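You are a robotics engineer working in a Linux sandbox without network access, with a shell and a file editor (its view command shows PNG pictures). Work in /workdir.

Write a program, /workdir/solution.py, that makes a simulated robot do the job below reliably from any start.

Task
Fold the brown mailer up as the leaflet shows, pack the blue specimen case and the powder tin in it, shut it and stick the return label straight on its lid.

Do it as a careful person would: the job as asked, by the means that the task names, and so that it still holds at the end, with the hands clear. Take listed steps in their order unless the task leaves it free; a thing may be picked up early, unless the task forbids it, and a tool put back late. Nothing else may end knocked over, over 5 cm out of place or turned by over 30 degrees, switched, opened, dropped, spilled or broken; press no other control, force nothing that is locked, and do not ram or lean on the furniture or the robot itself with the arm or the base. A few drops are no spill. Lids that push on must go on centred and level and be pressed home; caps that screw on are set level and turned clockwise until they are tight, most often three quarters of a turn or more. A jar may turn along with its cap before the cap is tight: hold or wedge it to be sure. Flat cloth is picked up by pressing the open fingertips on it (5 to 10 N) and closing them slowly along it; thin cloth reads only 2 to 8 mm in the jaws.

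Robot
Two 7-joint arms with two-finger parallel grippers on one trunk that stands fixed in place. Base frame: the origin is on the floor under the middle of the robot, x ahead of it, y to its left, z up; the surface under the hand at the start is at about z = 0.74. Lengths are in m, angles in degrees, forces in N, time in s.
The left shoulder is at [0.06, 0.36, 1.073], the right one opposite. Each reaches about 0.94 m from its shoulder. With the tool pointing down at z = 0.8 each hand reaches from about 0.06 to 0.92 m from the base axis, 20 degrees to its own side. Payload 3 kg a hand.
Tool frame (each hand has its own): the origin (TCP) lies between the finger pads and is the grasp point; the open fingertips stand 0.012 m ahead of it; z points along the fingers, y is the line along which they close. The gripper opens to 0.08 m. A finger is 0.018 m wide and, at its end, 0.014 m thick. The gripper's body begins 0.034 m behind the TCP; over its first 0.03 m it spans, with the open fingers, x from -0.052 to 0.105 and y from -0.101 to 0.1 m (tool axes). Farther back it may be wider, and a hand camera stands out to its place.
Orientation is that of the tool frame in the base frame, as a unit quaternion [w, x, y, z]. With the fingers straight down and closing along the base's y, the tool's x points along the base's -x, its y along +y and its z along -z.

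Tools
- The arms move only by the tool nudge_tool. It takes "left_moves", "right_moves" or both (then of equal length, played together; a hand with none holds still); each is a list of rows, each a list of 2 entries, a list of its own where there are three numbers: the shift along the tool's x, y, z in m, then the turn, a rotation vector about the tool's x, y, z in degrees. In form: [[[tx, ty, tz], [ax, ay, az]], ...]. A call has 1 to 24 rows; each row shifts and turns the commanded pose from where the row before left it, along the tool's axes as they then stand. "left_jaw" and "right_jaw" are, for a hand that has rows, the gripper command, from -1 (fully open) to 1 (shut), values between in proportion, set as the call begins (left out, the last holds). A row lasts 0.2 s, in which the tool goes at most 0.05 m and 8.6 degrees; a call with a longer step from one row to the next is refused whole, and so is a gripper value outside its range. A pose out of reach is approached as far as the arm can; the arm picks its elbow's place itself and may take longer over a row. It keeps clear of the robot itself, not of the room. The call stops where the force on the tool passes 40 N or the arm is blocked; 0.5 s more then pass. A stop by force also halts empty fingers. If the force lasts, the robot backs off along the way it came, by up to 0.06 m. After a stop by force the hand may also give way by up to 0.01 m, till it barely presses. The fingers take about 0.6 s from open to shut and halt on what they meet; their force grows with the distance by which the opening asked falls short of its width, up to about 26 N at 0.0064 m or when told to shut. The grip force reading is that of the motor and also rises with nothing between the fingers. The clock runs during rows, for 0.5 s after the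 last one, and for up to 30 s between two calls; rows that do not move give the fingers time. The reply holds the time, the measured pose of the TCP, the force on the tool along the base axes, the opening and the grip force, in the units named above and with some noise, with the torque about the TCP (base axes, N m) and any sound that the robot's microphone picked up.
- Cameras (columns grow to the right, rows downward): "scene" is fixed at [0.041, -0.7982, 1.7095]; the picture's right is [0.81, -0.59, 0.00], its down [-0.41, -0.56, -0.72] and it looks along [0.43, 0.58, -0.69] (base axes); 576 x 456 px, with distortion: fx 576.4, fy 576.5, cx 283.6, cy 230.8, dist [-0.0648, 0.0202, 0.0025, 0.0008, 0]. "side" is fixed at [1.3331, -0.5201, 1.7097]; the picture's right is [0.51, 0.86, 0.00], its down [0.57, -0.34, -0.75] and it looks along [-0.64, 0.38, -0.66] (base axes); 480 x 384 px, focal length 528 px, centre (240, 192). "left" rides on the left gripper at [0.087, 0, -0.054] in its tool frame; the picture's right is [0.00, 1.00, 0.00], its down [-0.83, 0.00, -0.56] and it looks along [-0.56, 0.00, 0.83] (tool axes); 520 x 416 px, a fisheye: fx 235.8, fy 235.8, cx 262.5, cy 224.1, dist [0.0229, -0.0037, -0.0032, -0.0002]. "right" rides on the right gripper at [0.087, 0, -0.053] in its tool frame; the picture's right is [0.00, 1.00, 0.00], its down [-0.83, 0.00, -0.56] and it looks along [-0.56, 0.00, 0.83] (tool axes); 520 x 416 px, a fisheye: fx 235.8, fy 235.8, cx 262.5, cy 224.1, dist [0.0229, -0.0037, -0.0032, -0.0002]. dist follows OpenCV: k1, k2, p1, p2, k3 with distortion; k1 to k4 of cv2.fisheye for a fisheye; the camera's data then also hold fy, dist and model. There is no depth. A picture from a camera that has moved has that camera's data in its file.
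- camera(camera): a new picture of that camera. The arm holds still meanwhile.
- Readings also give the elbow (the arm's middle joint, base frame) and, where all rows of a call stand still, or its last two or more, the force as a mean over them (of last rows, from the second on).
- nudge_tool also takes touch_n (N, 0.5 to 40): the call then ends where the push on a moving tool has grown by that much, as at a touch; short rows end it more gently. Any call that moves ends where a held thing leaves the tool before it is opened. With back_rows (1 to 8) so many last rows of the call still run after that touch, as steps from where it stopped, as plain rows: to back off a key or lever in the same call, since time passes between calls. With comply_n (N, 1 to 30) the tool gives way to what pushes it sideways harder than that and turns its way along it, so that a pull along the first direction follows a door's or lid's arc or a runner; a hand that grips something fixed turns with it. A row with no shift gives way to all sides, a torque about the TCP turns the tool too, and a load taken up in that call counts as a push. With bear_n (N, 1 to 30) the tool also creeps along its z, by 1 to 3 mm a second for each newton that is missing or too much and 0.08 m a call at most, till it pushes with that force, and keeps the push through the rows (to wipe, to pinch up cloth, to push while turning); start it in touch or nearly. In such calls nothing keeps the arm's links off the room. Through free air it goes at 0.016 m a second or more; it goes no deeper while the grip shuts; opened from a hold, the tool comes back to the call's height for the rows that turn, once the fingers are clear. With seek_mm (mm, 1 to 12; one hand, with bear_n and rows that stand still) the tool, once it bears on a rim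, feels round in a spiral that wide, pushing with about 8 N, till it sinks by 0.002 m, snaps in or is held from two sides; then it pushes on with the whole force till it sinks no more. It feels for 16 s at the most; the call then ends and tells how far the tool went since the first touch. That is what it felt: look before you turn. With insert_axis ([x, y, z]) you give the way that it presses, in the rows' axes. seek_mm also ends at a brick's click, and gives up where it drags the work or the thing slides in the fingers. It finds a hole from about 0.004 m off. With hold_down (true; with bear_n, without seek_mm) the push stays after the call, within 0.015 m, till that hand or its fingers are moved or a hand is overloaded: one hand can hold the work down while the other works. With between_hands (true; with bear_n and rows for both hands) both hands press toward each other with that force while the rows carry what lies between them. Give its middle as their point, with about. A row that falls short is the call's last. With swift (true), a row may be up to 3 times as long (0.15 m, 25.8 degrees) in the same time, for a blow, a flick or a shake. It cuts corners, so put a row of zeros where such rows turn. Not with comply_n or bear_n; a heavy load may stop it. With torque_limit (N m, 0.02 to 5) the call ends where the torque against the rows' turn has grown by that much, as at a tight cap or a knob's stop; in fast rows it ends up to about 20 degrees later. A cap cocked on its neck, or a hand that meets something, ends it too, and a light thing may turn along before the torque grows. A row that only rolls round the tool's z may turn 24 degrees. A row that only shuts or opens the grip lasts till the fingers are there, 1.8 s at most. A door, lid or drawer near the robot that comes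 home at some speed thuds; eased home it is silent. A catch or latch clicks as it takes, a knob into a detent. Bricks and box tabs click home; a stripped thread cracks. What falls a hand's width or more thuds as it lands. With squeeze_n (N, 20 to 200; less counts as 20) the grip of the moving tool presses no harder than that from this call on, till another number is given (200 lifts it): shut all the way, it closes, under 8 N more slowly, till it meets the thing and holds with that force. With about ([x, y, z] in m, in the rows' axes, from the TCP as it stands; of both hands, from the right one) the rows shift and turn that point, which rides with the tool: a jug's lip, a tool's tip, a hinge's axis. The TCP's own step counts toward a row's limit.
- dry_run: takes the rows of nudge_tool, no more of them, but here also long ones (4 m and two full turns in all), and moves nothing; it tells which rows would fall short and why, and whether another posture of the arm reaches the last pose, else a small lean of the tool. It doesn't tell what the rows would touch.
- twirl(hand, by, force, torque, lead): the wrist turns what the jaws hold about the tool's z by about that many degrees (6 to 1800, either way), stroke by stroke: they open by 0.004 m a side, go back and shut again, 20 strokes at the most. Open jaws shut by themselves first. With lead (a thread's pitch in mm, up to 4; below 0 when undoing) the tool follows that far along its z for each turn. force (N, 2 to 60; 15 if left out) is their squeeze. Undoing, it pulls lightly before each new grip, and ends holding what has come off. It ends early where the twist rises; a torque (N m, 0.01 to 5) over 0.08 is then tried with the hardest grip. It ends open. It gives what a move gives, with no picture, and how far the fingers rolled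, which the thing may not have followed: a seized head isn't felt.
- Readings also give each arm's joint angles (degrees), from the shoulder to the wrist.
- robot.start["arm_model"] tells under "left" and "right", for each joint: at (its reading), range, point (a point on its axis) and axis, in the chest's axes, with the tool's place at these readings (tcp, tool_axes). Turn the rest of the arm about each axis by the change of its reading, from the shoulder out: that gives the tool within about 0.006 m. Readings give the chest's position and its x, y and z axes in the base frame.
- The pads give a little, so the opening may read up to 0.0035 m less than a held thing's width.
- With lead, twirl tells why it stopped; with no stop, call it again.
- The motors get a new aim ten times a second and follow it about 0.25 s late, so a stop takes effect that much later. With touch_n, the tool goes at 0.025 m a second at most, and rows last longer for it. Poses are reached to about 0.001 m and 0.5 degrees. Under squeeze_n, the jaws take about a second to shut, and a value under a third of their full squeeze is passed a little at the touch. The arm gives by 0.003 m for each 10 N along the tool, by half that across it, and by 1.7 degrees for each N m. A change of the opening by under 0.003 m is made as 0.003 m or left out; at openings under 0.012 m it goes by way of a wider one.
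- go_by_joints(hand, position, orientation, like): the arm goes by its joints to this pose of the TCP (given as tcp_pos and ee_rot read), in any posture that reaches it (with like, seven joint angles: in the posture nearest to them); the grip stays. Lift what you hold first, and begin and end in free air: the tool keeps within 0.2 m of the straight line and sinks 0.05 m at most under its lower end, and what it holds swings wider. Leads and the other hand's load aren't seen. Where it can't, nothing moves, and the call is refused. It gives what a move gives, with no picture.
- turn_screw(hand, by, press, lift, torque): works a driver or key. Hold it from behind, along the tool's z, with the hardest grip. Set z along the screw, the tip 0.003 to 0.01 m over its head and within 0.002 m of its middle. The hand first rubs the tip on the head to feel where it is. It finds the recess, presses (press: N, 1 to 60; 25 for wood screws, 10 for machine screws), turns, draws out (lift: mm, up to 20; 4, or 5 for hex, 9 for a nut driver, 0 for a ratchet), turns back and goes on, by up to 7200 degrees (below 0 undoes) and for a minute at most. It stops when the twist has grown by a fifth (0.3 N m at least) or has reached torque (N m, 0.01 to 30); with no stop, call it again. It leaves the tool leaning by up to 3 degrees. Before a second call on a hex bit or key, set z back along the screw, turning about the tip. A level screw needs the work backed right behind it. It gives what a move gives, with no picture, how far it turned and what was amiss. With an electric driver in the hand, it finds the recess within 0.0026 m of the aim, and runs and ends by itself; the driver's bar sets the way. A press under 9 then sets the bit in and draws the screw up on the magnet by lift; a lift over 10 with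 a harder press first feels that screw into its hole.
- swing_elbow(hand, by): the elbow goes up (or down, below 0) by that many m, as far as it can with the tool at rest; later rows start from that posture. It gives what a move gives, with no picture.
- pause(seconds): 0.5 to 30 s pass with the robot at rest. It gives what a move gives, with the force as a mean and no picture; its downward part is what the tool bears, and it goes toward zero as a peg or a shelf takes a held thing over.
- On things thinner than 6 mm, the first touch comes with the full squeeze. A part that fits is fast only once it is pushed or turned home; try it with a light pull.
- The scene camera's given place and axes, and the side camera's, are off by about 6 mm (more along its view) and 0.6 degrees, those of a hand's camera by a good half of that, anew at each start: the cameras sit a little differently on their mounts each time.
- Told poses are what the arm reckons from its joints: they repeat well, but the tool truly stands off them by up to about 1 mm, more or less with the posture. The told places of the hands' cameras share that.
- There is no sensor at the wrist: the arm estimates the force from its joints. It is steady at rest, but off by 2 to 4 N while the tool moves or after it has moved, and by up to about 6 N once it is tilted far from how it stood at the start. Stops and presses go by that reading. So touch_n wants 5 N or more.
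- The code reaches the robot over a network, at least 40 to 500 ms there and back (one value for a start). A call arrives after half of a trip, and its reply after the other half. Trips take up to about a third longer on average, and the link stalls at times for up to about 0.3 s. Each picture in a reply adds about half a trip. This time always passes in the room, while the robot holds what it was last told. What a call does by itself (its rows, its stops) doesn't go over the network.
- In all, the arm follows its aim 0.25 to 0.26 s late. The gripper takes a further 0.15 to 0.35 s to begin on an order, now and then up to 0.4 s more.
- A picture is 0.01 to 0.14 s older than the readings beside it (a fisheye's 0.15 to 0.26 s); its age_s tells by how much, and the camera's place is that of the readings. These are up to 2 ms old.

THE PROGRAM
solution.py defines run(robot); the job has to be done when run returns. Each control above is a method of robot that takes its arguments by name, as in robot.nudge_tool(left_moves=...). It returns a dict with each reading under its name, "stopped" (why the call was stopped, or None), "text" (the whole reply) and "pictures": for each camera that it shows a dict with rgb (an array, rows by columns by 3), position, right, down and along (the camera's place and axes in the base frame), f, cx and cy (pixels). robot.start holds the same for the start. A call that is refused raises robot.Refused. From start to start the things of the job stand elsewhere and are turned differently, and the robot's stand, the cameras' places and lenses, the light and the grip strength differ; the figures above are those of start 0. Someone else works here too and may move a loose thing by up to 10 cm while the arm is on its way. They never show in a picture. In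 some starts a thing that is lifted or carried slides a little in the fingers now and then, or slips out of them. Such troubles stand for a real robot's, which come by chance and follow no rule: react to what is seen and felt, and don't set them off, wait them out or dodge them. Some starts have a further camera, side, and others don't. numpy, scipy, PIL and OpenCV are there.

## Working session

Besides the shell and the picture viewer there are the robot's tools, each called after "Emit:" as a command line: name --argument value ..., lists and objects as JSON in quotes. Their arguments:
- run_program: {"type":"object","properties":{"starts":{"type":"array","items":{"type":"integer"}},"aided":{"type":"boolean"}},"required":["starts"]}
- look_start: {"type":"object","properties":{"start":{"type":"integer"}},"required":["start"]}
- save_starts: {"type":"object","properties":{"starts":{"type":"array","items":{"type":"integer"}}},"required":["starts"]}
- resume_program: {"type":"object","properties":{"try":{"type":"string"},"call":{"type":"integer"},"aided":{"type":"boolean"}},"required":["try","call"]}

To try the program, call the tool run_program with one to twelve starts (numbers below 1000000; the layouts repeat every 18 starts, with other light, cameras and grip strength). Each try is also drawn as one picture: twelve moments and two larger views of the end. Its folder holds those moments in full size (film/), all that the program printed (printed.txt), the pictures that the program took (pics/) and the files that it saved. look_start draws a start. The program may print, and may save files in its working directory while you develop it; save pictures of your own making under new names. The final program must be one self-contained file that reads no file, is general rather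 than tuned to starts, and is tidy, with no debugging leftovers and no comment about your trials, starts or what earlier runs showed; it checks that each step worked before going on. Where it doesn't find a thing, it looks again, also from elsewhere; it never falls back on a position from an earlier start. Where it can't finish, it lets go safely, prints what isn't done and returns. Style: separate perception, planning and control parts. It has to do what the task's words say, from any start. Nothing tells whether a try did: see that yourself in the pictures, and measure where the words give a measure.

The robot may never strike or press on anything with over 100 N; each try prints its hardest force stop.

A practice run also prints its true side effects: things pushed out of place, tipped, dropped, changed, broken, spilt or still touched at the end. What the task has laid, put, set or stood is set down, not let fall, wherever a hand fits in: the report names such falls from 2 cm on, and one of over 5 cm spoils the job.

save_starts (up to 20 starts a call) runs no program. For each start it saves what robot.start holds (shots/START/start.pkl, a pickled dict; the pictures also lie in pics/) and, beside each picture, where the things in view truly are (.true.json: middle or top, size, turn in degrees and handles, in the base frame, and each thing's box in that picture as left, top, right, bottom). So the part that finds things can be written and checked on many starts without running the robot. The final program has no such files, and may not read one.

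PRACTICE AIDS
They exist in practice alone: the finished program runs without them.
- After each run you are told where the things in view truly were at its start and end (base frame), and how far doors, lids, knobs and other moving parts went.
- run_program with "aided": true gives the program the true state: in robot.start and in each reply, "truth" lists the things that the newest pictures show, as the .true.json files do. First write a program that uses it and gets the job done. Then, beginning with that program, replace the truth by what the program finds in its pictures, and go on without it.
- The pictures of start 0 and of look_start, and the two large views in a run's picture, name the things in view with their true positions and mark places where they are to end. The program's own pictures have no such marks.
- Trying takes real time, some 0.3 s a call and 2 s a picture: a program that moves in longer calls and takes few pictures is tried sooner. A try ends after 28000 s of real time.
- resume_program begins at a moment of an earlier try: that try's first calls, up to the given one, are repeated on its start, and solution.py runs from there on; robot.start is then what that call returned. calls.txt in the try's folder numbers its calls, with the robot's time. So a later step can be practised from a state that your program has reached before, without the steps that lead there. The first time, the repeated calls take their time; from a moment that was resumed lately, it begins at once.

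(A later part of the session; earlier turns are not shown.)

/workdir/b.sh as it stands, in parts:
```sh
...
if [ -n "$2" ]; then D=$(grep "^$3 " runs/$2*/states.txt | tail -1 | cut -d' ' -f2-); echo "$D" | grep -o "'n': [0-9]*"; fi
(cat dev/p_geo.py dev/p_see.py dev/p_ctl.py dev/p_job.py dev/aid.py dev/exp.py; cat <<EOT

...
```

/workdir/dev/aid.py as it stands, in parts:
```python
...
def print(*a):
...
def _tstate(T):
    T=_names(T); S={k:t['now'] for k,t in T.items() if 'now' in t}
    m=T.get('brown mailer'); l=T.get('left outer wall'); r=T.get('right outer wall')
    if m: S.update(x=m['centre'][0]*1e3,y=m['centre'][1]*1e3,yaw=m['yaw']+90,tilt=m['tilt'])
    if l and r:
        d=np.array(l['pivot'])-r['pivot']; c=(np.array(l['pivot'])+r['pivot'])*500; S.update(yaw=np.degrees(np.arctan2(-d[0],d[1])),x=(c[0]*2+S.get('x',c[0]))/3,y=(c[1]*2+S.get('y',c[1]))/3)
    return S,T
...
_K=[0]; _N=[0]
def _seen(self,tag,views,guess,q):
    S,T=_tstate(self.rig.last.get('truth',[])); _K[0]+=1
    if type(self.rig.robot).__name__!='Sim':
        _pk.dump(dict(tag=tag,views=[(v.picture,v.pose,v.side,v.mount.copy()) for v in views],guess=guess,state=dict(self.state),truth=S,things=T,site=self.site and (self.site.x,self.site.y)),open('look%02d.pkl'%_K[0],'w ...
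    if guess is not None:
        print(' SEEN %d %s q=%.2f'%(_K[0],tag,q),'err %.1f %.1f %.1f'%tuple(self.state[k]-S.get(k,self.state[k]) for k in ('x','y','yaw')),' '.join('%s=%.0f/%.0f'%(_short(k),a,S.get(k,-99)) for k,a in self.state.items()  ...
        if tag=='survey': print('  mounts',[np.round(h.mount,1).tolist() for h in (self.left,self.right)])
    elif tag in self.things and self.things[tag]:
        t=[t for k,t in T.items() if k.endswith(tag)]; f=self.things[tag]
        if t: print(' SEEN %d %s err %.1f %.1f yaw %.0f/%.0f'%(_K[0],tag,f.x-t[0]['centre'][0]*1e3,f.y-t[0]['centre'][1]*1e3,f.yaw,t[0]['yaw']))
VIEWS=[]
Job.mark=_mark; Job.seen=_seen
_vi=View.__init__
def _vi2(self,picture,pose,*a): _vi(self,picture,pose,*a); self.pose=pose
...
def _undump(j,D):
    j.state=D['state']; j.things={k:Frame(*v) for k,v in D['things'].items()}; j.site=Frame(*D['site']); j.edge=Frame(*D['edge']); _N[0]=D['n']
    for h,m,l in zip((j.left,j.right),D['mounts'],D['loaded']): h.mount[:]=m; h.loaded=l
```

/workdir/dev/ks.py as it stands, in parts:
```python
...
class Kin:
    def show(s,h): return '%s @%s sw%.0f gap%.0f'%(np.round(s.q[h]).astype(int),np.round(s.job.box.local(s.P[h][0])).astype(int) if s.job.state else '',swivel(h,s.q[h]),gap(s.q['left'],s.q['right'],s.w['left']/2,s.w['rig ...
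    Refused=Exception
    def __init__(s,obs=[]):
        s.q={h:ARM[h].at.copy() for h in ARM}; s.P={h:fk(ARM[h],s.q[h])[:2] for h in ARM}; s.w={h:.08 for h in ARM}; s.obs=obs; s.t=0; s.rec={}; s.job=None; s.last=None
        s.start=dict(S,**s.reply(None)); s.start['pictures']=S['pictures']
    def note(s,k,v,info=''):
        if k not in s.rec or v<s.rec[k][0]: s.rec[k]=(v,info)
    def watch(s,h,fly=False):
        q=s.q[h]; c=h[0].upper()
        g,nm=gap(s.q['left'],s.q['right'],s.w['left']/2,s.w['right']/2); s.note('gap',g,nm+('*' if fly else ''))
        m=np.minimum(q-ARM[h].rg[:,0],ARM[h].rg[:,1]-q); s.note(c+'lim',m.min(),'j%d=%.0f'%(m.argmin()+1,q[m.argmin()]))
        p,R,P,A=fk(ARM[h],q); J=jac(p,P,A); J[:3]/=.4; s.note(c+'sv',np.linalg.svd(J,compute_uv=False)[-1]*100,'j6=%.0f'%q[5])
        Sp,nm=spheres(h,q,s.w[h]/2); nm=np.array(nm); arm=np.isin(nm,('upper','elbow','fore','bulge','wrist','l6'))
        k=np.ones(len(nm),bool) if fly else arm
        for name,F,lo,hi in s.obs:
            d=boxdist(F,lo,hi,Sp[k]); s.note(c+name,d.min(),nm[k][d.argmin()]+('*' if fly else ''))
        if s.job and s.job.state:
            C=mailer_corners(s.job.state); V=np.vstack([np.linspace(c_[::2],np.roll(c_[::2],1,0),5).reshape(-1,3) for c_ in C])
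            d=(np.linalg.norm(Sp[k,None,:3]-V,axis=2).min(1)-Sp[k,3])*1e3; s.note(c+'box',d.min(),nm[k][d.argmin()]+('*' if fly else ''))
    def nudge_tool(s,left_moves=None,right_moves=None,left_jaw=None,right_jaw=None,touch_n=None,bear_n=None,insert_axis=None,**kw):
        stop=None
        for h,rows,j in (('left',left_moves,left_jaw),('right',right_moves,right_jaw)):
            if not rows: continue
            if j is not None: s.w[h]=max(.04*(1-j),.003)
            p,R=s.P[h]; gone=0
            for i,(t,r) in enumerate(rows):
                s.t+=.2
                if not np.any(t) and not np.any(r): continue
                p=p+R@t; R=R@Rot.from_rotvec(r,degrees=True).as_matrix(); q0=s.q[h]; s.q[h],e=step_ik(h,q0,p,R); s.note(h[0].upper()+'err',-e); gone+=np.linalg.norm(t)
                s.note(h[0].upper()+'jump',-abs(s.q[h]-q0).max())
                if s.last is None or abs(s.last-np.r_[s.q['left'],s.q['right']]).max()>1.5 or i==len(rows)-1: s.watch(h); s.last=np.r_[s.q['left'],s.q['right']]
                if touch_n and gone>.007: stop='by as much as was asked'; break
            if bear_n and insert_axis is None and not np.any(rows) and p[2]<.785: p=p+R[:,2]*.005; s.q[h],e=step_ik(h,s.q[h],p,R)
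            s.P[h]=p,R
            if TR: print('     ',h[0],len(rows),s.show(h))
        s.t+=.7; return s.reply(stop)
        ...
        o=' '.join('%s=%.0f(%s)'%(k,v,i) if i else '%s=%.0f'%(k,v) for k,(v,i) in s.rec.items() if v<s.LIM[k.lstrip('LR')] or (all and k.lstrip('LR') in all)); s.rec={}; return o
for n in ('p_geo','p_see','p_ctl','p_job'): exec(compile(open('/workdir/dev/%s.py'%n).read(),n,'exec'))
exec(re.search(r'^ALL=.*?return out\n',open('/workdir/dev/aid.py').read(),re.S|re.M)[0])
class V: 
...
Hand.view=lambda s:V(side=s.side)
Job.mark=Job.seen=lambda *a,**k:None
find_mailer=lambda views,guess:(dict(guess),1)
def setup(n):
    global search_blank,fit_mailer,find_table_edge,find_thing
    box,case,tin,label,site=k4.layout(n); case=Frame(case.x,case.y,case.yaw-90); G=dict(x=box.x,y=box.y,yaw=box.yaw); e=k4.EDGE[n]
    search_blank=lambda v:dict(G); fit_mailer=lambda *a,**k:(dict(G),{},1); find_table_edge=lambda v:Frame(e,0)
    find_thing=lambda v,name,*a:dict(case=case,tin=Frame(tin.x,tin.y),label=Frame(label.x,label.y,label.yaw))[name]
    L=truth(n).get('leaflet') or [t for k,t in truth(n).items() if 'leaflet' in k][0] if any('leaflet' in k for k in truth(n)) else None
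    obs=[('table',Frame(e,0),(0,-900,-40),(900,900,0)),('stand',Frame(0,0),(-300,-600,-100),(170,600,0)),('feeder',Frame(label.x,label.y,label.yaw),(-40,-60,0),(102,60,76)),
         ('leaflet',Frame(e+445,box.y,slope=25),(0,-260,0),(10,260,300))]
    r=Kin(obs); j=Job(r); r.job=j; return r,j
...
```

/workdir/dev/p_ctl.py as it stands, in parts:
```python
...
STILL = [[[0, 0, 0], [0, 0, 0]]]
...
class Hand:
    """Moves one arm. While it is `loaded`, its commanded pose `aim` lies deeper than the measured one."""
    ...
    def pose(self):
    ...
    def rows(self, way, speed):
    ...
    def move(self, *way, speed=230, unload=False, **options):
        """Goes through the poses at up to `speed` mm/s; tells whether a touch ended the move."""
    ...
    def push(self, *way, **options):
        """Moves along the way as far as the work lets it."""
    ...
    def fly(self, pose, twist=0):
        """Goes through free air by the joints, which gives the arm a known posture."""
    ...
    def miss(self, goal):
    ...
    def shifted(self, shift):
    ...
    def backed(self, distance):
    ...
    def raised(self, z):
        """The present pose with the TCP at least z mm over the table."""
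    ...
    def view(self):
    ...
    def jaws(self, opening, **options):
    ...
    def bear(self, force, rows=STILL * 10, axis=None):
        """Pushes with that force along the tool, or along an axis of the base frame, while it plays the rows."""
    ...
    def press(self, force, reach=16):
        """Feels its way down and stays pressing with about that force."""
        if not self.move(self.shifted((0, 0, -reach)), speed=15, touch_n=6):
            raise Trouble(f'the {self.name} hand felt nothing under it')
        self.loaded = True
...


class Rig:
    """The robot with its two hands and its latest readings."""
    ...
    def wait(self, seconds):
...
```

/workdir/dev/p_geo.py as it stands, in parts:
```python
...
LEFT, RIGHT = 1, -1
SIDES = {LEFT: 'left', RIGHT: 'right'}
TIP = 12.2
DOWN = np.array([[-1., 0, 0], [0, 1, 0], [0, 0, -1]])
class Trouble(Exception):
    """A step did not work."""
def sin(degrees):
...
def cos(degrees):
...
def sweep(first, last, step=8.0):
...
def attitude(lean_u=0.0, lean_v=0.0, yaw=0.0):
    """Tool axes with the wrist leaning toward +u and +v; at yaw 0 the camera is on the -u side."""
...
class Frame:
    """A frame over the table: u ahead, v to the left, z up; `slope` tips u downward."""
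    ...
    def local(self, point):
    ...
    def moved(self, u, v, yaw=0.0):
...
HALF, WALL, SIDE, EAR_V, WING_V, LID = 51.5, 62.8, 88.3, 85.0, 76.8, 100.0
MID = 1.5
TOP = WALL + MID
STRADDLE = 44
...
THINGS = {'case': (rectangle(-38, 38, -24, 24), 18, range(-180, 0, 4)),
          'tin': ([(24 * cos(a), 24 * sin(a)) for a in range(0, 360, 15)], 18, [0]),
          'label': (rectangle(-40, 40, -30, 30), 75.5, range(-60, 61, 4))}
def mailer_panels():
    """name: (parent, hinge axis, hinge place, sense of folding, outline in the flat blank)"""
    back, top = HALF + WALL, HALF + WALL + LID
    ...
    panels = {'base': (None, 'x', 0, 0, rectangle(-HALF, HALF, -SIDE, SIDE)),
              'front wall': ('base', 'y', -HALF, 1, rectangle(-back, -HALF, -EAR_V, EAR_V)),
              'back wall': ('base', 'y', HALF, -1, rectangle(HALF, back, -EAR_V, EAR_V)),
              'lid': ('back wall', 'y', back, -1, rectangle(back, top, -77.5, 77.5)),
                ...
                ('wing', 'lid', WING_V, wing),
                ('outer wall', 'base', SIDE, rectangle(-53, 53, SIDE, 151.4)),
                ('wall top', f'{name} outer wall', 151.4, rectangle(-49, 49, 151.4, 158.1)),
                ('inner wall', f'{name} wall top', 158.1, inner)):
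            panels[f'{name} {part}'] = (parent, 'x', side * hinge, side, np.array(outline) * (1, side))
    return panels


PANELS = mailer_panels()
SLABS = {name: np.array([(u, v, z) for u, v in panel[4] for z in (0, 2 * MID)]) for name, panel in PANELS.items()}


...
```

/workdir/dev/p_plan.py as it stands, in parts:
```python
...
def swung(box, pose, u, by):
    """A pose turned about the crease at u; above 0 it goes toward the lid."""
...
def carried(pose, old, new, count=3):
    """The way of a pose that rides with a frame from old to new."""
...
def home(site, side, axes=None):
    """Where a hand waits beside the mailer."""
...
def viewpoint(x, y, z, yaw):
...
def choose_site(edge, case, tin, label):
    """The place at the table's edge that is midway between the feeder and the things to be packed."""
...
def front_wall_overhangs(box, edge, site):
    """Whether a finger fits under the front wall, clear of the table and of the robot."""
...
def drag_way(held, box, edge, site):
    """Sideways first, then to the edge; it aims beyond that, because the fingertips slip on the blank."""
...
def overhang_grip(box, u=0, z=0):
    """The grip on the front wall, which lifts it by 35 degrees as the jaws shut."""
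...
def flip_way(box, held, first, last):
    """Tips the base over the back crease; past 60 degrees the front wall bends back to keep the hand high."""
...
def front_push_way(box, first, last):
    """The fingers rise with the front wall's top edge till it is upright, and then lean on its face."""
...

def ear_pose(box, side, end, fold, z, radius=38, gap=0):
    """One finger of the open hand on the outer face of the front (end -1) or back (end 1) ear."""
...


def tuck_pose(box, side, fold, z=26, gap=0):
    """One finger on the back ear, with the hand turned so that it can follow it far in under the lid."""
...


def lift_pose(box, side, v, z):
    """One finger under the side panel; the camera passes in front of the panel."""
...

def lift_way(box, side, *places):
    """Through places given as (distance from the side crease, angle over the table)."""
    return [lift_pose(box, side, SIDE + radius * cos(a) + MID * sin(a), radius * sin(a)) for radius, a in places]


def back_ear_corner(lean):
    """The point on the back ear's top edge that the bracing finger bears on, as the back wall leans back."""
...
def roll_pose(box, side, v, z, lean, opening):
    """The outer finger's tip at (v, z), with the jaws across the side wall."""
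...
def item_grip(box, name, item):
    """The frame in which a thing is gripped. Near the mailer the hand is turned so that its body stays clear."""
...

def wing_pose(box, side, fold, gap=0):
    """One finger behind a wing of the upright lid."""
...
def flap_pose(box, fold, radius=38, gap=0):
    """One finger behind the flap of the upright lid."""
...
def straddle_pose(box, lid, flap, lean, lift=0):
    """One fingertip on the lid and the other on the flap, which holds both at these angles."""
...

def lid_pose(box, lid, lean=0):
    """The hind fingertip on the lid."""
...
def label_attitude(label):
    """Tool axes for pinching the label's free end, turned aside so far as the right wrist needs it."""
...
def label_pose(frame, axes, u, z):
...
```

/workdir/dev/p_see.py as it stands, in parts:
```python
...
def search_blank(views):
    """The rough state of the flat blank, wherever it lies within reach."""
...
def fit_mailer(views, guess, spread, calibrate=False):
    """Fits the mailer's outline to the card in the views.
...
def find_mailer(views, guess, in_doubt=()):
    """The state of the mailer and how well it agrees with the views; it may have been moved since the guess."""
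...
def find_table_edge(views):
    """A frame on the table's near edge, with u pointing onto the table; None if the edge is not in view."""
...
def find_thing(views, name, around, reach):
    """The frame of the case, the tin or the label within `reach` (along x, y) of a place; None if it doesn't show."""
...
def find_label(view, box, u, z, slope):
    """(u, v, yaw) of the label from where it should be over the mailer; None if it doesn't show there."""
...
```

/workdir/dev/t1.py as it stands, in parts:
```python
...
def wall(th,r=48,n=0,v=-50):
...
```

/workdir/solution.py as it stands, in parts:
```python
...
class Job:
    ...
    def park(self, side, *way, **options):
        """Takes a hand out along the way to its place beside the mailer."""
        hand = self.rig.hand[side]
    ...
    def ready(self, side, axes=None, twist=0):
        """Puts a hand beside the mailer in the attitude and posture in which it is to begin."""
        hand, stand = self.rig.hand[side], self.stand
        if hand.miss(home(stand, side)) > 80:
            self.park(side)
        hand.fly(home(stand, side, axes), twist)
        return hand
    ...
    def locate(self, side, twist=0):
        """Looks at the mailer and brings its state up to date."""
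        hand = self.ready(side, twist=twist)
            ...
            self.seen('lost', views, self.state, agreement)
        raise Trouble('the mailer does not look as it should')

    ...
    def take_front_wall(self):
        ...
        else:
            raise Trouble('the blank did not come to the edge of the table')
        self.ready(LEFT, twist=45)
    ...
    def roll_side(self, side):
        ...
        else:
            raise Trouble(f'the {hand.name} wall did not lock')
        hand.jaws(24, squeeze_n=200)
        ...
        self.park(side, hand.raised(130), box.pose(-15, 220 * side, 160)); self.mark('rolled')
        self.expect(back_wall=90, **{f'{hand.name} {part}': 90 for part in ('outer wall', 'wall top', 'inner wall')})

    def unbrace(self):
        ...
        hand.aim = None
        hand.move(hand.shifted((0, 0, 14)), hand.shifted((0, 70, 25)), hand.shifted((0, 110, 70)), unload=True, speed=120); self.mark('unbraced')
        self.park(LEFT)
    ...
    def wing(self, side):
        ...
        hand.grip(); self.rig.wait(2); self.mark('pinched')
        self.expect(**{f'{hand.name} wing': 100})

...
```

```bash
cd /workdir; python3 - <<'E'
import re
p='dev/p_plan.py'; s=open(p).read()
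s=s.replace('''def ear_pose(box''','''def front_grip(box, side, lean, v, z, tilt):
    """The grip on the upright front wall, z up from its crease."""
    return box.pose(-HALF - z * sin(tilt), v * side, z, attitude(-tilt, lean * side, -90 * side), (0, 0, 0))


def ear_pose(box''')
s=s.replace('''def tuck_pose(box''','''def front_ear_way(box, side, first, last):
    return [ear_pose(box, side, -1, a, 35 + 0.3 * max(0, a - 90)) for a in sweep(first, last, 10)]


def tuck_pose(box''')
s=s.replace('''def lift_way(box, side, *places):
    """Through places given as (distance from the side crease, angle over the table)."""
    return [lift_pose(box, side, SIDE + radius * cos(a) + MID * sin(a), radius * sin(a)) for radius, a in places]
''','''def lift_way(box, side, *arcs):
    """Along arcs about the side crease, each given as (radius, first angle, last angle)."""
    return [lift_pose(box, side, SIDE + radius * cos(a) + MID * sin(a), radius * sin(a))
            for radius, first, last in arcs for a in sweep(first, last, 10)]


def level_pose(box, side, u, v, z):
    """The hand lies level and reaches in from the side, with the lower edge of its fingers at z."""
    return box.pose(u, v * side, z, attitude(0.5, 86 * side, 90 * side), (-9.2, 0, TIP))
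''')
s=s.replace('''def wing_pose(box''','''def carry_way(box, grip, v):
    """Keeps the thing low over the table till it has to cross the side wall."""
    return [grip.pose(0, 0, 35), box.pose(-20, 240, 40), box.pose(-20, 215, 85), box.pose(-15, v, 85), box.pose(-7, v, 60)]


def wing_pose(box''')
s=s.replace('''def lid_pose(box''','''def shut_way(box):
    """Brings the lid down while it bends the flap so far that it passes inside the front wall."""
    keys = [(-5, 74, 33), (20, 72, 24), (35, 92, 6), (45, 112, -8), (58, 116, -16), (68, 112, -20)]
    return [straddle_pose(box, *keys[0], 25)] + [straddle_pose(box, *key) for first, last in zip(keys, keys[1:])
                                                 for key in np.linspace(first, last, 4)[1:]]


def lid_pose(box''')
s=s.rstrip()+'''


def lay_way(box, axes):
    """Sets the hanging label's far end on the lid and lowers its near end about that."""
    return [label_pose(box, axes, 41.5 - 63 * cos(a), 65 + 63 * sin(a)) for a in sweep(53, 14)]
'''
open(p,'w').write(s)
E
cat > dev/p_job.py <<'E'


class Bench:
    """Keeps track of the mailer and the things, and of where the hands wait."""

    def __init__(self, robot):
        self.rig = Rig(robot)
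        self.hand = self.rig.hand
        self.left, self.right = self.hand[LEFT], self.hand[RIGHT]
        self.state = dict.fromkeys(PANELS, 0)
        self.things, self.views = {}, []
        self.edge = self.site = None

    @property
    def box(self):
        return Frame(self.state['x'], self.state['y'], self.state['yaw'])

    @property
    def stand(self):
        return Frame(self.state['x'], self.state['y'])

    def expect_at(self, frame):
        self.state.update(x=frame.x, y=frame.y, yaw=frame.yaw)

    def park(self, side, *way):
        """Takes a hand out along the way to its place beside the mailer."""
        hand = self.hand[side]
        hand.move(*way, home(self.stand, side, (way[-1] if way else hand.start)[1]), unload=True)

    def ready(self, side, axes=None, twist=0):
        """Puts a hand beside the mailer in the attitude and posture in which it is to begin."""
        hand = self.hand[side]
        if hand.miss(home(self.stand, side)) > 80:
            self.park(side)
        hand.fly(home(self.stand, side, axes), twist)
        return hand

    def survey(self):
        """Finds the blank, the table's edge and the things, and from the blank how the cameras sit on the hands."""
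        for height, aside in ((235, 70), (310, 150), (270, 0)):
            views = [hand.view() for hand in (self.left, self.right)]
            guess = search_blank(views)
            middle = Frame(**guess).moved(50, 0, -guess['yaw'])
            self.left.fly(home(middle.moved(-130, 70), LEFT))
            for hand in (self.right, self.left):
                for yaw in (45, -135, -90):
                    hand.fly(viewpoint(middle.x, middle.y, height, yaw * hand.side))
                    views.append(hand.view())
                hand.fly(home(middle.moved(-130, aside * hand.side), hand.side))
                views.append(hand.view())
            state, mounts, agreement = fit_mailer(views, guess, {'x': 20, 'y': 20, 'yaw': 5}, calibrate=True)
            self.state.update(state)
            for side, mount in mounts.items():
                self.hand[side].mount[:] = mount
            self.seen('survey', views, guess, agreement)
            self.edge = find_table_edge(views)
            for name, side in (('case', LEFT), ('tin', LEFT), ('label', RIGHT)):
                outer = [view for view in views if view.side == side][::4]
                self.things[name] = find_thing(outer, name, (middle.x, middle.y + 350 * side), (240, 200))
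            if agreement > 0.7 and self.edge and all(self.things.values()):
                self.site = choose_site(self.edge, **self.things); self.mark('survey')
                return
        raise Trouble('not all of the mailer, the case, the tin and the label were found')

    def locate(self, side, in_doubt=(), twist=0):
        """Looks at the mailer and brings its state up to date."""
        hand, stand = self.ready(side, twist=twist), self.stand
        self.views = []
        for u, v, z, yaw in ((25, 110, 240, -90), (-40, 130, 280, -50), (60, 150, 280, -120)):
            hand.move(stand.pose(u, v * side, z, attitude(0, 10 * side, yaw * side)), opening=80, unload=True)
            self.views.append(hand.view())
            state, agreement = find_mailer(self.views, self.state, in_doubt)
            if agreement > 0.6:
                self.state = state; self.seen('locate', self.views, state, agreement)
                return self.box
            self.seen('lost', self.views, self.state, agreement)
        raise Trouble('the mailer does not look as it should')

    def confirm(self, side, least, twist=0):
        """Looks whether the named folds have reached these angles."""
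        self.locate(side, least, twist)
        self.park(side)
        for name, angle in least.items():
            if self.state[name] < angle:
                raise Trouble(f'the {name} stands at only {self.state[name]:.0f} degrees')

    def find(self, name, side):
        """Looks for a thing from right above it; if it is gone, from higher up and on the way to the mailer."""
        hand, last, stand = self.hand[side], self.things[name], self.stand
        spots = [(last.x, last.y, 130 + THINGS[name][1]), (last.x - 30, last.y, 250),
                 (stand.x, stand.y + 220 * side, 250), (stand.x - 20, stand.y + 60 * side, 250)]
        for x, y, z in spots:
            hand.move(viewpoint(x, y, z, -90 * side), opening=80)
            views = [hand.view()]
            thing = find_thing(views, name, (x, y), (140, 140))
            if thing:
                self.things[name] = thing; self.seen(name, views, None, 0)
                return thing
        raise Trouble(f'the {name} is nowhere to be seen')

    def make_sure_of(self, name, hand):
        """Takes a last look before a grip."""
        last = self.things[name]
        views = [hand.view()]
        thing = find_thing(views, name, (last.x, last.y), (10, 10)); self.seen('near ' + name, views, None, thing)
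        if not thing or math.hypot(thing.x - last.x, thing.y - last.y) > 5:
            raise Trouble(f'the {name} is not where it seemed to be')

    def withdraw(self):
        """Puts back what is being carried, lets go and takes both hands out of the way."""
        hands = sorted(self.hand.values(), key=lambda hand: hand.loaded)
        for hand in hands:
            hand.least_width = 0
        for hand in hands:
            if hand.taken_from:
                hand.push(hand.raised(100), *hand.taken_from, speed=80)
                hand.taken_from = None
            hand.jaws(min(80, hand.width + 12), squeeze_n=200)
            hand.push(hand.shifted((0, 0, 14)), speed=50, unload=True)
            hand.loaded = False
            hand.push(hand.backed(60), speed=100)
            hand.push(home(self.stand, hand.side, hand.pose[1]), speed=120)

    def attempt(self, step, *arguments):
        """Does a step; after trouble it clears the hands, looks how things stand and tries again."""
        for tried in range(4):
            try:
                if tried:
                    for side in SIDES:
                        self.locate(side, FOLDS)
                        self.park(side)
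                return step(*arguments)
            except Trouble as trouble:
                reason = str(trouble); self.mark('trouble')
                print(f'Trouble: {reason}.')
                self.withdraw()
        raise Trouble(reason)


class Job(Bench):
    """The steps. Each begins and ends with both hands free, and raises Trouble if it did not work."""

    def steps(self):
        return [('fold the back wall up', self.crease_walls),
                ('fold the front wall up', self.push_front_wall),
                ('fold the left ears in', self.fold_ears, LEFT),
                ('fold the right ears in', self.fold_ears, RIGHT),
                ('raise the right wall', self.raise_right_wall),
                ('lock the right wall', self.lock_right_wall),
                ('raise and lock the left wall', self.lock_left_wall),
                ('pack the case', self.pack, 'case', 29),
                ('pack the tin', self.pack, 'tin', -29),
                ('fold the wings and the flap, and shut the lid', self.close_lid),
                ('lay the label on the lid', self.lay_label),
                ('press the label down', self.press_label)]

    # The front and back walls. A crease keeps only half of its fold, so each is bent far beyond upright.

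    def crease_walls(self):
        self.take_front_wall()
        if self.state['back wall'] < 50:
            self.flip_base()
        box, right = self.box, self.right
        self.pin()
        right.move(*[swung(box, right.start, -HALF, a) for a in sweep(0, 53)], speed=100); self.mark('88')
        right.jaws(80)
        self.park(RIGHT, right.shifted((-20, 0, 70)), box.pose(-110, -90, 120))
        self.park(LEFT, self.left.raised(120))
        self.state['front wall'] = 48
        self.confirm(LEFT, {'front wall': 35, 'back wall': 50})

    def drag_to_edge(self):
        """Slides the flat blank under two fingertips till its front wall overhangs the table."""
        hand, axes = self.left, attitude(0, 0, -60)
        for _ in range(9):
            box = self.locate(LEFT)
            if front_wall_overhangs(box, self.edge, self.site):
                return box
            hand.move(box.pose(50, 0, 60, axes))
            hand.move(box.pose(50, 0, 12, axes), speed=100)
            hand.press(11)
            hand.push(*drag_way(hand.start, box, self.edge, self.site), speed=50, bear_n=20)
            hand.move(hand.raised(120), unload=True); self.mark('drag')
            self.expect_at(self.site)
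        raise Trouble('the blank did not come to the edge of the table')

    def pin(self):
        """Holds the blank to the table by its left side panel."""
        box, axes = self.box, attitude(0, 0, -90)
        hand = self.ready(LEFT, axes, 50)
        hand.move(box.pose(0, 170, 50, axes), opening=80)
        hand.move(box.pose(0, 170, 11, axes), speed=100)
        hand.press(11)
        hand.bear(28); self.mark('pin')

    def take_front_wall(self):
        """Grips the front wall with the right hand and sets the blank square on the site."""
        box = self.drag_to_edge()
        self.pin()
        right = self.ready(RIGHT, twist=55)
        right.move(box.pose(40, -55, 140, attitude(0, 0, 90)), box.pose(-60, -55, 80, attitude(-25, 0, 90)),
                   overhang_grip(box, -22, 20), opening=80)
        right.move(overhang_grip(box, -22, -8), overhang_grip(box, 0, -5), overhang_grip(box), speed=100)
        right.grip(1.5, 5.5); self.mark('grip')
        self.left.move(self.left.raised(120), unload=True)
        right.move(*carried(right.start, box, self.site), speed=100); self.mark('placed')
        self.expect_at(self.site)
        self.state['front wall'] = 32
        self.locate(LEFT, twist=45)

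    def flip_base(self):
        """Holds the lid down and tips the base over onto it and back."""
        box, right, axes = self.box, self.right, attitude(20, 0, -179)
        left = self.ready(LEFT, axes, 65)
        left.move(box.pose(178, 82, 80, axes), opening=60)
        left.move(box.pose(178, 82, 12, axes, (9, 0, TIP)), speed=100)
        left.press(15); self.mark('hold')
        held = right.start
        right.move(*flip_way(box, held, 0, 130), speed=100)
        right.push(*flip_way(box, held, 130, 142), speed=25)
        self.rig.wait(2); self.mark('143')
        right.move(*flip_way(box, held, 130, 80), speed=100)
        self.park(LEFT, left.backed(50), box.pose(150, 240, 170, axes))
        right.move(*flip_way(box, held, 80, 0), speed=100); self.mark('0')
        self.state.update({'back wall': 66, 'lid': 1})
        self.confirm(LEFT, {'back wall': 50}, 45)

    def push_front_wall(self):
        box = self.box
        self.pin()
        right = self.ready(RIGHT, DOWN, 55)
        right.move(box.pose(-110, -90, 120), box.pose(-122, -30, 90), box.pose(-122, -30, 10), opening=0); self.mark('behind')
        right.move(*front_push_way(box, 30, 120), speed=100)
        right.push(*front_push_way(box, 120, 141), speed=20)
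        self.rig.wait(2); self.mark('143')
        right.move(*front_push_way(box, 114, 90), box.pose(-81, -30, 48), box.pose(-110, -90, 120), speed=120)
        self.park(RIGHT)
        self.park(LEFT, self.left.raised(120)); self.mark('free')
        self.state['front wall'] = 73
        self.confirm(LEFT, {'front wall': 64})

    def hold_front(self, side, lean=35, v=60, z=53, tilt=0):
        """Holds the box down by its front wall, and moves it back to the site if it has strayed."""
        box, hand = self.locate(side), self.hand[side]
        place, axes = front_grip(box, side, lean, v, z, tilt)
        hand.move(box.pose(-70, 120 * side, 225, axes), *[(place + box.axes @ (-0.01, 0, up), axes) for up in (0.095, 0.045)],
                  opening=50)
        hand.move((place, axes), speed=100)
        hand.grip(1.5, 5.5)
        self.state['front wall'] = 90
        if math.hypot(box.x - self.site.x, box.y - self.site.y) > 20 or abs(box.yaw - self.site.yaw) > 6:
            hand.move(*carried(hand.start, box, self.site), speed=60)
            self.expect_at(self.site)
            self.locate(-side)
        hand.move(hand.shifted((0, 0, -3)), speed=20); self.mark('holding')

    def let_go(self, side, rest=73):
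        hand = self.hand[side]
        hand.jaws(40)
        self.park(side, hand.raised(120), hand.shifted((30, 160 * side, 90)))
        self.state['front wall'] = rest

    # The ears and the side walls

    def fold_ears(self, side):
        self.hold_front(-side)
        box = self.box
        hand = self.ready(side, ear_pose(box, side, -1, 0, 0)[1])
        hand.move(box.pose(-70, 170 * side, 130, attitude(0, 38 * side, 90 * side)), ear_pose(box, side, -1, 0, 50, gap=25), opening=80)
        hand.move(ear_pose(box, side, -1, 0, 35, gap=10), *front_ear_way(box, side, 0, 150), speed=100)
        self.rig.wait(2); self.mark('150')
        hand.move(*front_ear_way(box, side, 150, 90), box.pose(-30, 170 * side, 50, attitude(0, 38 * side, 90 * side)),
                  *[ear_pose(box, side, 1, 0, 21, radius, 20) for radius in (58, 38)], speed=150)
        hand.move(*[ear_pose(box, side, 1, a, 21) for a in sweep(0, 110, 10)], speed=100); self.mark('110')
        hand.move(ear_pose(box, side, 1, 90, 21), hand.shifted((0, 60 * side, 10)), hand.shifted((-20, 100 * side, 70)), speed=150)
        self.tuck_back_ear(side)
        self.let_go(-side)
        ears = [f'{hand.name} front ear', f'{hand.name} back ear']
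        self.state.update(dict.fromkeys(ears, 86))
        self.confirm(-side, dict.fromkeys(ears, 60))

    def tuck_back_ear(self, side):
        box, axes = self.box, attitude(-10, 0, 0)
        hand = self.ready(side, axes)
        hand.move(*[tuck_pose(box, side, 60, z, 20) for z in (100, 60)], opening=80)
        hand.move(tuck_pose(box, side, 60, gap=20), *[tuck_pose(box, side, a) for a in sweep(60, 155, 10)], speed=100)
        self.rig.wait(2); self.mark('top')
        hand.move(*[tuck_pose(box, side, a) for a in sweep(155, 90, 15)], tuck_pose(box, side, 85, gap=15),
                  tuck_pose(box, side, 85, 100, 25), speed=150); self.mark('tucked')
        self.park(side, box.pose(0, 230 * side, 170, axes))

    def lift_side(self, side, lean):
        """Tips the box to get a finger under the side panel, and creases that at the base."""
        box, holder = self.box, self.hand[-side]
        hand = self.ready(side, attitude(0, 45 * side, 90 * side))
        held = holder.start
        hand.move(*[lift_pose(box, side, 236, z) for z in (110, 60)], opening=80)
        holder.move(*[swung(box, held, HALF, a) for a in (6, 12, 18, 24)], speed=100)
        hand.move(*[lift_pose(box, side, v, z) for v, z in ((236, 18), (202, 18), (196, 45))], speed=120); self.mark('under')
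        holder.move(*[swung(box, held, HALF, a) for a in (18, 12, 6, 0)], swung(box, held, -HALF, -lean), speed=80)
        hand.move(*lift_way(box, side, (112, 25, 50), (106, 55, 68)), speed=100); self.mark('68')
        hand.move(*lift_way(box, side, (80, 66, 66), (72, 42, 42), (52, 36, 36)), speed=100)
        hand.move(*lift_way(box, side, (52, 44, 89)), speed=70)
        self.rig.wait(1.5); self.mark('up')
        way = [lift_pose(box, side, v, z) for v, z in ((140, 40), (200, 70), (220, 130))]
        hand.move(*way, home(box, side, way[-1][1]), speed=150); self.mark('back')
        self.state.update({f'{hand.name} outer wall': 45, f'{hand.name} wall top': 2, f'{hand.name} inner wall': 2})

    def raise_right_wall(self):
        self.hold_front(LEFT)
        self.lift_side(RIGHT, 8)
        self.let_go(LEFT)
        self.confirm(RIGHT, {'right outer wall': 30})

    def brace(self):
        """Drags the left back ear by its top edge till the back wall stands upright, and holds both left ears down."""
        box = self.locate(LEFT)
        lean = 90 - self.state['back wall']
        u = back_ear_corner(lean)[0] - 31
        way = [level_pose(box, LEFT, *place) for place in ((0, 190, 110), (u, 130, 68), (u, 81.5, 68))]
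        hand = self.ready(LEFT, way[0][1])
        hand.move(*way, opening=45)
        hand.move(level_pose(box, LEFT, u, 81.5, 55), speed=15, touch_n=6); self.mark('touch')
        way = [hand.shifted(box.axes @ (back_ear_corner(a) - back_ear_corner(lean))) for a in np.linspace(lean, 0, 15)]
        hand.bear(14, STILL * 3 + hand.rows(way, 100)[0] + STILL * 3, (0, 0, -1))
        hand.bear(22, axis=(0, 0, -1)); self.mark('press')

    def roll_side(self, side):
        """Rolls the side panel over the ears, pinches the double wall and presses it down till its tab is in the slot."""
        box = self.box
        hand = self.ready(side, attitude(0, 45 * side))
        hand.move(*[roll_pose(box, side, v, z, 45, 55) for v, z in ((255, 110), (250, 45))], opening=55)
        hand.move(roll_pose(box, side, 130, 48, 45, 55), speed=100)
        hand.move(roll_pose(box, side, 90, 48, 45, 55), speed=60); self.mark('over')
        for opening, *place in ((55, 42, 30, 55), (55, 34, 15, 42), (42, 28, 6, 28), (28, 24, 0, 22)):
            hand.move(roll_pose(box, side, 90.5, *place), opening=opening, speed=40)
        for _ in range(5):
            hand.move(roll_pose(box, side, 90, 27.5, 0, 10), opening=0, speed=2.5, squeeze_n=20); self.mark('pinch')
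            if hand.width < 9.9:
                hand.bear(30)
                hand.jaws(14)
                hand.bear(30); self.mark('palm')
                if box.local(hand.tip)[2] < 20.5:
                    break
            hand.jaws(22)
            hand.move(roll_pose(box, side, 90, 24, 0, 10), speed=40, unload=True); self.mark('again')
        else:
            raise Trouble(f'the {hand.name} wall did not lock')
        hand.jaws(24, squeeze_n=200)
        self.park(side, hand.raised(130), box.pose(-15, 220 * side, 160)); self.mark('rolled')
        self.state.update({f'{hand.name} {part}': 90 for part in ('outer wall', 'wall top', 'inner wall')})

    def lock_right_wall(self):
        """The wall only goes over ears whose walls stand upright, so the left hand keeps them so."""
        self.hold_front(RIGHT, 0, 35, 50, 2)
        self.brace()
        self.let_go(RIGHT, 88)
        self.roll_side(RIGHT)
        left = self.left
        left.move(*[left.shifted((0, v, z)) for v, z in ((0, 14), (70, 25), (110, 70))], unload=True, speed=120); self.mark('unbraced')
        self.park(LEFT)
        self.state['back wall'] = 90
        self.confirm(RIGHT, {'right outer wall': 78, 'front wall': 80, 'back wall': 80})

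    def lock_left_wall(self):
        self.hold_front(RIGHT, tilt=2)
        if self.state['left outer wall'] < 30:
            self.lift_side(LEFT, 0)
        self.roll_side(LEFT)
        self.let_go(RIGHT, 89)
        self.confirm(LEFT, {'left outer wall': 78})

    # Packing

    def is_packed(self, thing):
        return thing is not None and np.all(abs(self.box.local(thing.origin)[:2]) < (HALF - 15, SIDE - 25))

    def pack(self, name, v):
        hand, box = self.ready(LEFT), self.box
        if not self.is_packed(self.find(name, LEFT)):
            grip = item_grip(box, name, self.things[name])
            hand.move(grip.pose(0, 0, 100), grip.pose(0, 0, 40))
            self.make_sure_of(name, hand)
            if hand.move(grip.pose(0, 0, 9), speed=25, touch_n=8):
                raise Trouble(f'the fingers did not get down beside the {name}')
            hand.grip(44, 52); self.mark('picked')
            way = carry_way(box, grip, v)
            hand.taken_from = way[-2::-1] + [grip.pose(0, 0, 11)]
            hand.move(*way, unload=True, speed=150)
            hand.move(box.pose(-7, v, 22), speed=25, touch_n=8); self.mark('in')
            if box.local(hand.tip)[2] > 28:
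                raise Trouble(f'the {name} did not go down into the box')
            hand.taken_from = None
            hand.jaws(hand.width + 5)
            hand.move(box.pose(-7, v, 100), box.pose(-25, v, 130), box.pose(-25, 230, 160), speed=150); self.mark('packed')
        place = self.locate(LEFT).moved(0, v)
        self.park(LEFT)
        self.things[name] = find_thing(self.views, name, (place.x, place.y), (20, 20)) or place; self.seen(name, self.views, None, 0)
        if self.things[name] is place or not self.is_packed(self.things[name]):
            raise Trouble(f'the {name} is not seen in the box')

    # The lid

    def hold_side(self):
        """Presses the box to the table by the top of its left wall."""
        way = [level_pose(self.box, LEFT, -7, v, z) for v, z in ((200, 130), (130, 80), (83, 76))]
        hand = self.ready(LEFT, way[0][1])
        hand.move(*way, opening=50)
        hand.press(12); self.mark('pressing')

    def fold_wing(self, side):
        """Folds a wing onto the lid and keeps both in the grip."""
        box, axes = self.box, attitude(0, 72 * side, 90 * side)
        hand = self.ready(side, axes)
        hand.move(box.pose(100, 170 * side, 150, axes), opening=50)
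        hand.move(wing_pose(box, side, 0, 15), *[wing_pose(box, side, a) for a in sweep(0, 140, 10)], speed=100); self.mark('140')
        hand.move(box.pose(HALF - MID, side * 46, 120, axes), speed=50)
        hand.grip(4.5, 9)
        self.rig.wait(2); self.mark('pinched')
        self.state[f'{hand.name} wing'] = 100

    def leave(self, side):
        """Takes a hand off a wing or off the wall."""
        hand = self.hand[side]
        if hand.width < 20:
            hand.move(hand.shifted((-26, 0, 0)), opening=80, speed=45)
        else:
            hand.move(hand.shifted((0, 0, 12)), speed=100)
        self.park(side, hand.shifted((0, 50 * side, 5)), hand.shifted((0, 110 * side, 50))); self.mark('left')

    def fold_flap(self):
        box, hand = self.box, self.ready(LEFT, DOWN)
        hand.move(box.pose(40, 170, 250), flap_pose(box, 0, 85, 15), opening=80)
        hand.move(flap_pose(box, 0, gap=12), *[flap_pose(box, a) for a in sweep(0, 130, 10)], speed=100)
        self.rig.wait(2); self.mark('flap')
        hand.move(*[flap_pose(box, a, gap=4) for a in sweep(130, 70, 15)], box.pose(0, 76, 240), box.pose(40, 190, 240), speed=150)
        self.state['flap'] = 71

    def shut_lid(self):
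        box, hand = self.box, self.ready(RIGHT, twist=20)
        way = shut_way(box)
        hand.move(box.pose(40, -150, 245, attitude(15, 0, 90)), box.pose(45, -10, 235, attitude(20, 0, 90)), way[0], opening=STRADDLE)
        hand.move(*way[1:], speed=50); self.mark('68')
        hand.move(lid_pose(box, 72, -5), lid_pose(box, 80), lid_pose(box, 86), speed=40); self.mark('86')
        hand.move(lid_pose(box, 90), speed=10)
        hand.bear(12); self.mark('90')
        if box.local(hand.tip)[2] > 68:
            raise Trouble('the lid does not go down')
        self.park(RIGHT, hand.raised(150)); self.mark('shut')
        self.state.update({'lid': 91, 'flap': 88})

    def close_lid(self):
        self.hold_side()
        if self.state['lid'] < 10:
            self.fold_wing(RIGHT)
            self.leave(LEFT)
            self.fold_flap()
            self.fold_wing(LEFT)
            self.leave(LEFT)
            self.locate(LEFT)
            self.hold_side()
            self.leave(RIGHT)
        self.confirm(RIGHT, {'left wing': 80, 'right wing': 80, 'flap': 55})
        self.shut_lid()
        self.leave(LEFT)
        self.confirm(LEFT, {'lid': 85, 'flap': 78})

    # The label

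    def take_label(self):
        """Pinches the label's free end and peels it off the feeder; gives the hand's attitude to it."""
        hand = self.ready(RIGHT, twist=45)
        label = self.find('label', RIGHT)
        axes = label_attitude(label)
        hand.fly(label_pose(label, axes, -40, 190))
        hand.move(label_pose(label, axes, -70, 130))
        self.make_sure_of('label', hand)
        hand.move(label_pose(label, axes, -55, 85), opening=36)
        hand.move(label_pose(label, axes, -21, 78), speed=60)
        hand.jaws(0); self.mark('grip')
        hand.move(label_pose(label, axes, -10, 100), label_pose(label, axes, 8, 135), speed=25)
        hand.move(label_pose(label, axes, 0, 160), speed=50); self.mark('peeled')
        return axes

    def lay_label(self):
        """The right hand lays the label on, and the left one holds it there while the right one lets go."""
        right, axes, hold = self.right, self.take_label(), attitude(42, 0, -179)
        box = self.locate(LEFT)
        left = self.ready(LEFT, hold, 50)
        left.move(box.pose(110, 0, 130, hold))
        right.move(*[label_pose(box, axes, 3.7, z) for z in (160, 130)], speed=120)
        for v in (0, 25):
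            left.move(box.pose(110, v, 130 + v, hold))
            views = [left.view()]
            offset = find_label(views[0], box, 19, 114, 57); self.seen('held', views, None, offset)
            if offset:
                break
        else:
            raise Trouble('the label is not in the hand')
        u, v, yaw = offset
        right.move(*lay_way(box.moved(0, 0, -yaw).moved(-u, -v), axes), speed=30); self.mark('laid')
        left.move(box.pose(50, 0, 100, hold), box.pose(24, 0, 76, hold, (9, 0, TIP)), opening=14, speed=100)
        left.press(8); self.mark('pressed')
        right.jaws(12)
        right.move(right.shifted((-15, 0, 3)), right.shifted((-45, 0, 13)), speed=30); self.mark('back')
        self.park(LEFT, left.shifted((0, 0, 20)), box.pose(110, 60, 150, hold))
        right.move(box.pose(-70, 0, 130, axes))
        right.fly(box.pose(-20, -60, 190, attitude(0, 0, 90)))

    def press_label(self):
        hand, axes = self.right, attitude(0, 0, 90)
        label = self.look_at_label()
        hand.move(label.pose(0, 0, 75, axes), opening=0)
        for u in (0, 14, 27, -13, -26):
            for v in (0, -22, -11, 11, 22):
                hand.move(label.pose(u, v, 69, axes), speed=100, unload=True)
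                hand.press(7.5)
                hand.move(hand.shifted((0, 0, 6)), speed=100, unload=True)
        self.park(RIGHT, hand.raised(150)); self.mark('rubbed')
        self.look_at_label()
        self.park(RIGHT)

    def look_at_label(self):
        for side in (RIGHT, LEFT):
            box = self.locate(side)
            offset = find_label(self.views[-1], box, 0, TOP, 0); self.seen('stuck', self.views, None, offset)
            if offset and side == RIGHT:
                return box.moved(*offset)
            self.park(side)
            if offset:
                return box.moved(*offset)
        raise Trouble('the label is not seen on the lid')


def run(robot):
    job = Job(robot)
    steps = job.steps()
    try:
        job.survey()
        while steps:
            job.attempt(*steps[0][1:])
            del steps[0]
        print('The mailer is folded, packed, shut and labelled.')
    except Trouble as trouble:
        print(f'Gave up, because {trouble}. Not done:', '; '.join(step[0] for step in steps))
E
python3 - <<'E'
import re
p='/workdir/dev/p_geo.py'; s=open(p).read()
s=s.replace("PANELS = mailer_panels()\n","PANELS = mailer_panels()\nFOLDS = list(PANELS)[1:]\n"); open(p,'w').write(s)
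p='/workdir/dev/p_job.py'; s=open(p).read()
s=s.replace('''            if offset and side == RIGHT:
                return box.moved(*offset)
            self.park(side)
''','''            self.park(side)
''').replace('''        self.look_at_label()
        self.park(RIGHT)
''','''        self.look_at_label()
''').replace("hand.move(label.pose(0, 0, 75, axes), opening=0)","hand.move(label.pose(0, -40, 150, axes), label.pose(0, 0, 75, axes), opening=0)")
open(p,'w').write(s)
p='/workdir/dev/aid.py'; s=open(p).read()
s=s.replace("for k,a in self.state.items() if k in PANELS))","for k,a in self.state.items() if k in PANELS and a))")
s=s.replace('''f.yaw,t[0]['yaw']))
''','''f.yaw,t[0]['yaw']))
    elif tag.startswith('near'): l=self.things[tag[5:]]; print(' SEEN %d %s'%(_K[0],tag),q and np.round([q.x-l.x,q.y-l.y,q.yaw-l.yaw],1))
    else: print(' SEEN %d %s'%(_K[0],tag),q)
''')
s=s.replace("Job.mark=_mark; Job.seen=_seen","Bench.mark=_mark; Bench.seen=_seen\nBench.do=lambda j,i:j.attempt(*j.steps()[i-1][1:])\nBench.once=lambda j,i:(lambda s:s[1](*s[2:]))(j.steps()[i-1])")
s=re.sub(r'ALL=".*\n','''ALL=['survey']+['do(%d)'%i for i in range(1,13)]\n''',s)
s=s.replace("j.state=D['state']","j.state.update(D['state'])")
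open(p,'w').write(s)
for f in ('lt','ks','k4'):
    p='/workdir/dev/%s.py'%f; s=open(p).read(); s=s.replace("'p_see','p_ctl'","'p_see','p_plan','p_ctl'"); open(p,'w').write(s)
p='/workdir/b.sh'; s=open(p).read(); s=s.replace("dev/p_see.py dev/p_ctl.py","dev/p_see.py dev/p_plan.py dev/p_ctl.py"); open(p,'w').write(s)
p='/workdir/dev/ks.py'; s=open(p).read()
s=s.replace("Job.mark=Job.seen=lambda *a,**k:None","Job.mark=Job.seen=lambda *a,**k:None\nJob.do=lambda j,i:(lambda s:s[1](*s[2:]))(j.steps()[i-1])\nfind_label=lambda *a:[0,0,0]\n_g=Hand.grip\ndef _grip(h,a,b): h.rig.robot.held=(a+b)/2e3; _g(h,a,b); h.rig.robot.held=.003\nHand.grip=_grip")
s=s.replace("find_mailer=lambda views,guess:","find_mailer=lambda views,guess,*a:")
s=s.replace("s.w[h]=max(.04*(1-j),.003)","s.w[h]=max(.04*(1-j),s.held)").replace("    Refused=Exception\n","    Refused=KeyError; held=.003\n")
s=s.replace("if touch_n and gone>.007:","if touch_n and touch_n<7 and gone>.007:")
s=s.replace("if bear_n and insert_axis is None and not np.any(rows) and p[2]<.785:","if bear_n==30 and not np.any(rows) and p[2]<.785:")
s=s.replace("find_thing=lambda v,name,*a:dict(","find_thing=lambda v,name,ar,reach:Frame(*ar) if reach[0]<30 else dict(")
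s=s.replace("if s.job and s.job.state:","if s.job and 'x' in s.job.state:").replace("if s.job.state else ''","if 'x' in s.job.state else ''")
open(p,'w').write(s)
E
cat > fin.sh <<'E'
#!/bin/bash
# final single file without marks
cd /workdir
cat dev/p_geo.py dev/p_see.py dev/p_plan.py dev/p_ctl.py dev/p_job.py | python3 -c "
import sys,re
s=sys.stdin.read()
s=re.sub(r'; self\.(mark|seen)\(.*','',s)
s=re.sub(r'^ *self\.(mark|seen)\(.*\n','',s,flags=re.M)
sys.stdout.write(s)" > ${1:-solution.py}
python3 -m py_compile ${1:-solution.py} && wc ${1:-solution.py}
E
chmod +x fin.sh; ./fin.sh /tmp/f.py
time python3 dev/ks.py '[0,7]' ':'
```

```text
 1355  7724 63270 /tmp/f.py
L0 site 448 -22 t=770
   1 do(1): Rjump=-33
   2 do(2): Rsv=4(j6=22) Rjump=-30
   3 do(3): Rsink=-50
   6 do(6): Lsink=-39
   7 do(7): Lbox=18(l6)
   8 do(8): Lbox=10(l6)
   9 do(9): Lbox=10(l6)
   10 do(10): Lsink=-44 Rjump=-23
   11 do(11): gap=28(blk-hand) Lsink=-42
L7 site 470 -44 t=771
   1 do(1): Rjump=-35
   2 do(2): Rerr=-6 Rsv=3(j6=22) Rjump=-40
   3 do(3): Rsink=-37
   6 do(6): Lsink=-39
   7 do(7): Lbox=18(l6)
   8 do(8): Lbox=10(l6)
   9 do(9): Lbox=10(l6)
   10 do(10): Lsink=-44 Rjump=-24
   11 do(11): gap=27(fing-fing) Lsink=-42
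real	0m12.475s
user	0m12.396s
sys	0m0.196s
```

```bash
cd /workdir; TR='[1,2]' python3 dev/ks.py '[7]' '0:3' | grep " r " | tail -32 | cut -c1-120
```

```text
   fly r [-47   8  55 135 -10  40 -75] @[  90 -245  192] sw7 gap320
      r 12 [  19   21   33  156 -124   60   76] @[-110  -55   47] sw12 gap139
      r 5 [  18   27   30  152 -128   62   76] @[-88 -55  27] sw14 gap128
      r 3 [  18   27   30  152 -128   62   76] @[-88 -55  27] sw14 gap128
      r 3 [  18   27   30  152 -128   62   76] @[-88 -55  27] sw14 gap117
      r 23 [ -8  32  36 113 -22  47 -50] @[124 -55 121] sw18 gap43
      r 7 [ -7  36  34 110 -24  47 -50] @[139 -55 105] sw19 gap43
      r 11 [-13  19  42 130 -16  41 -50] @[ 40 -55 143] sw13 gap66
      r 15 [  28   25   21  152 -127   59   79] @[-88 -55  27] sw9 gap275
      r 8 [  2  22  27 145 -41  17 -23] @[-53 -55  46] sw10 gap120
      r 3 [  2  22  27 145 -41  17 -23] @[-53 -55  46] sw10 gap120
      r 19 [-26   6  34 136  -5  40  12] @[  90 -245  192] sw3 gap277
   fly r [-47   8  55 135 -10  40  15] @[  90 -245  192] sw7 gap277
      r 10 [-93 -26 149 148  56  16   4] @[-122  -30   22] sw-14 gap78
      r 17 [-95 -28 139 139  44  26   6] @[-37 -30  58] sw-18 gap53
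      r 9 [-98 -30 141 137  46  26   4] @[-24 -30  47] sw-19 gap45
      r 12 [-79  12 110 160 -26  27  55] @[-110  -90  132] sw11 gap141
      r 6 [-66  18  74 135 -26  43  26] @[  90 -245  192] sw17 gap277
```

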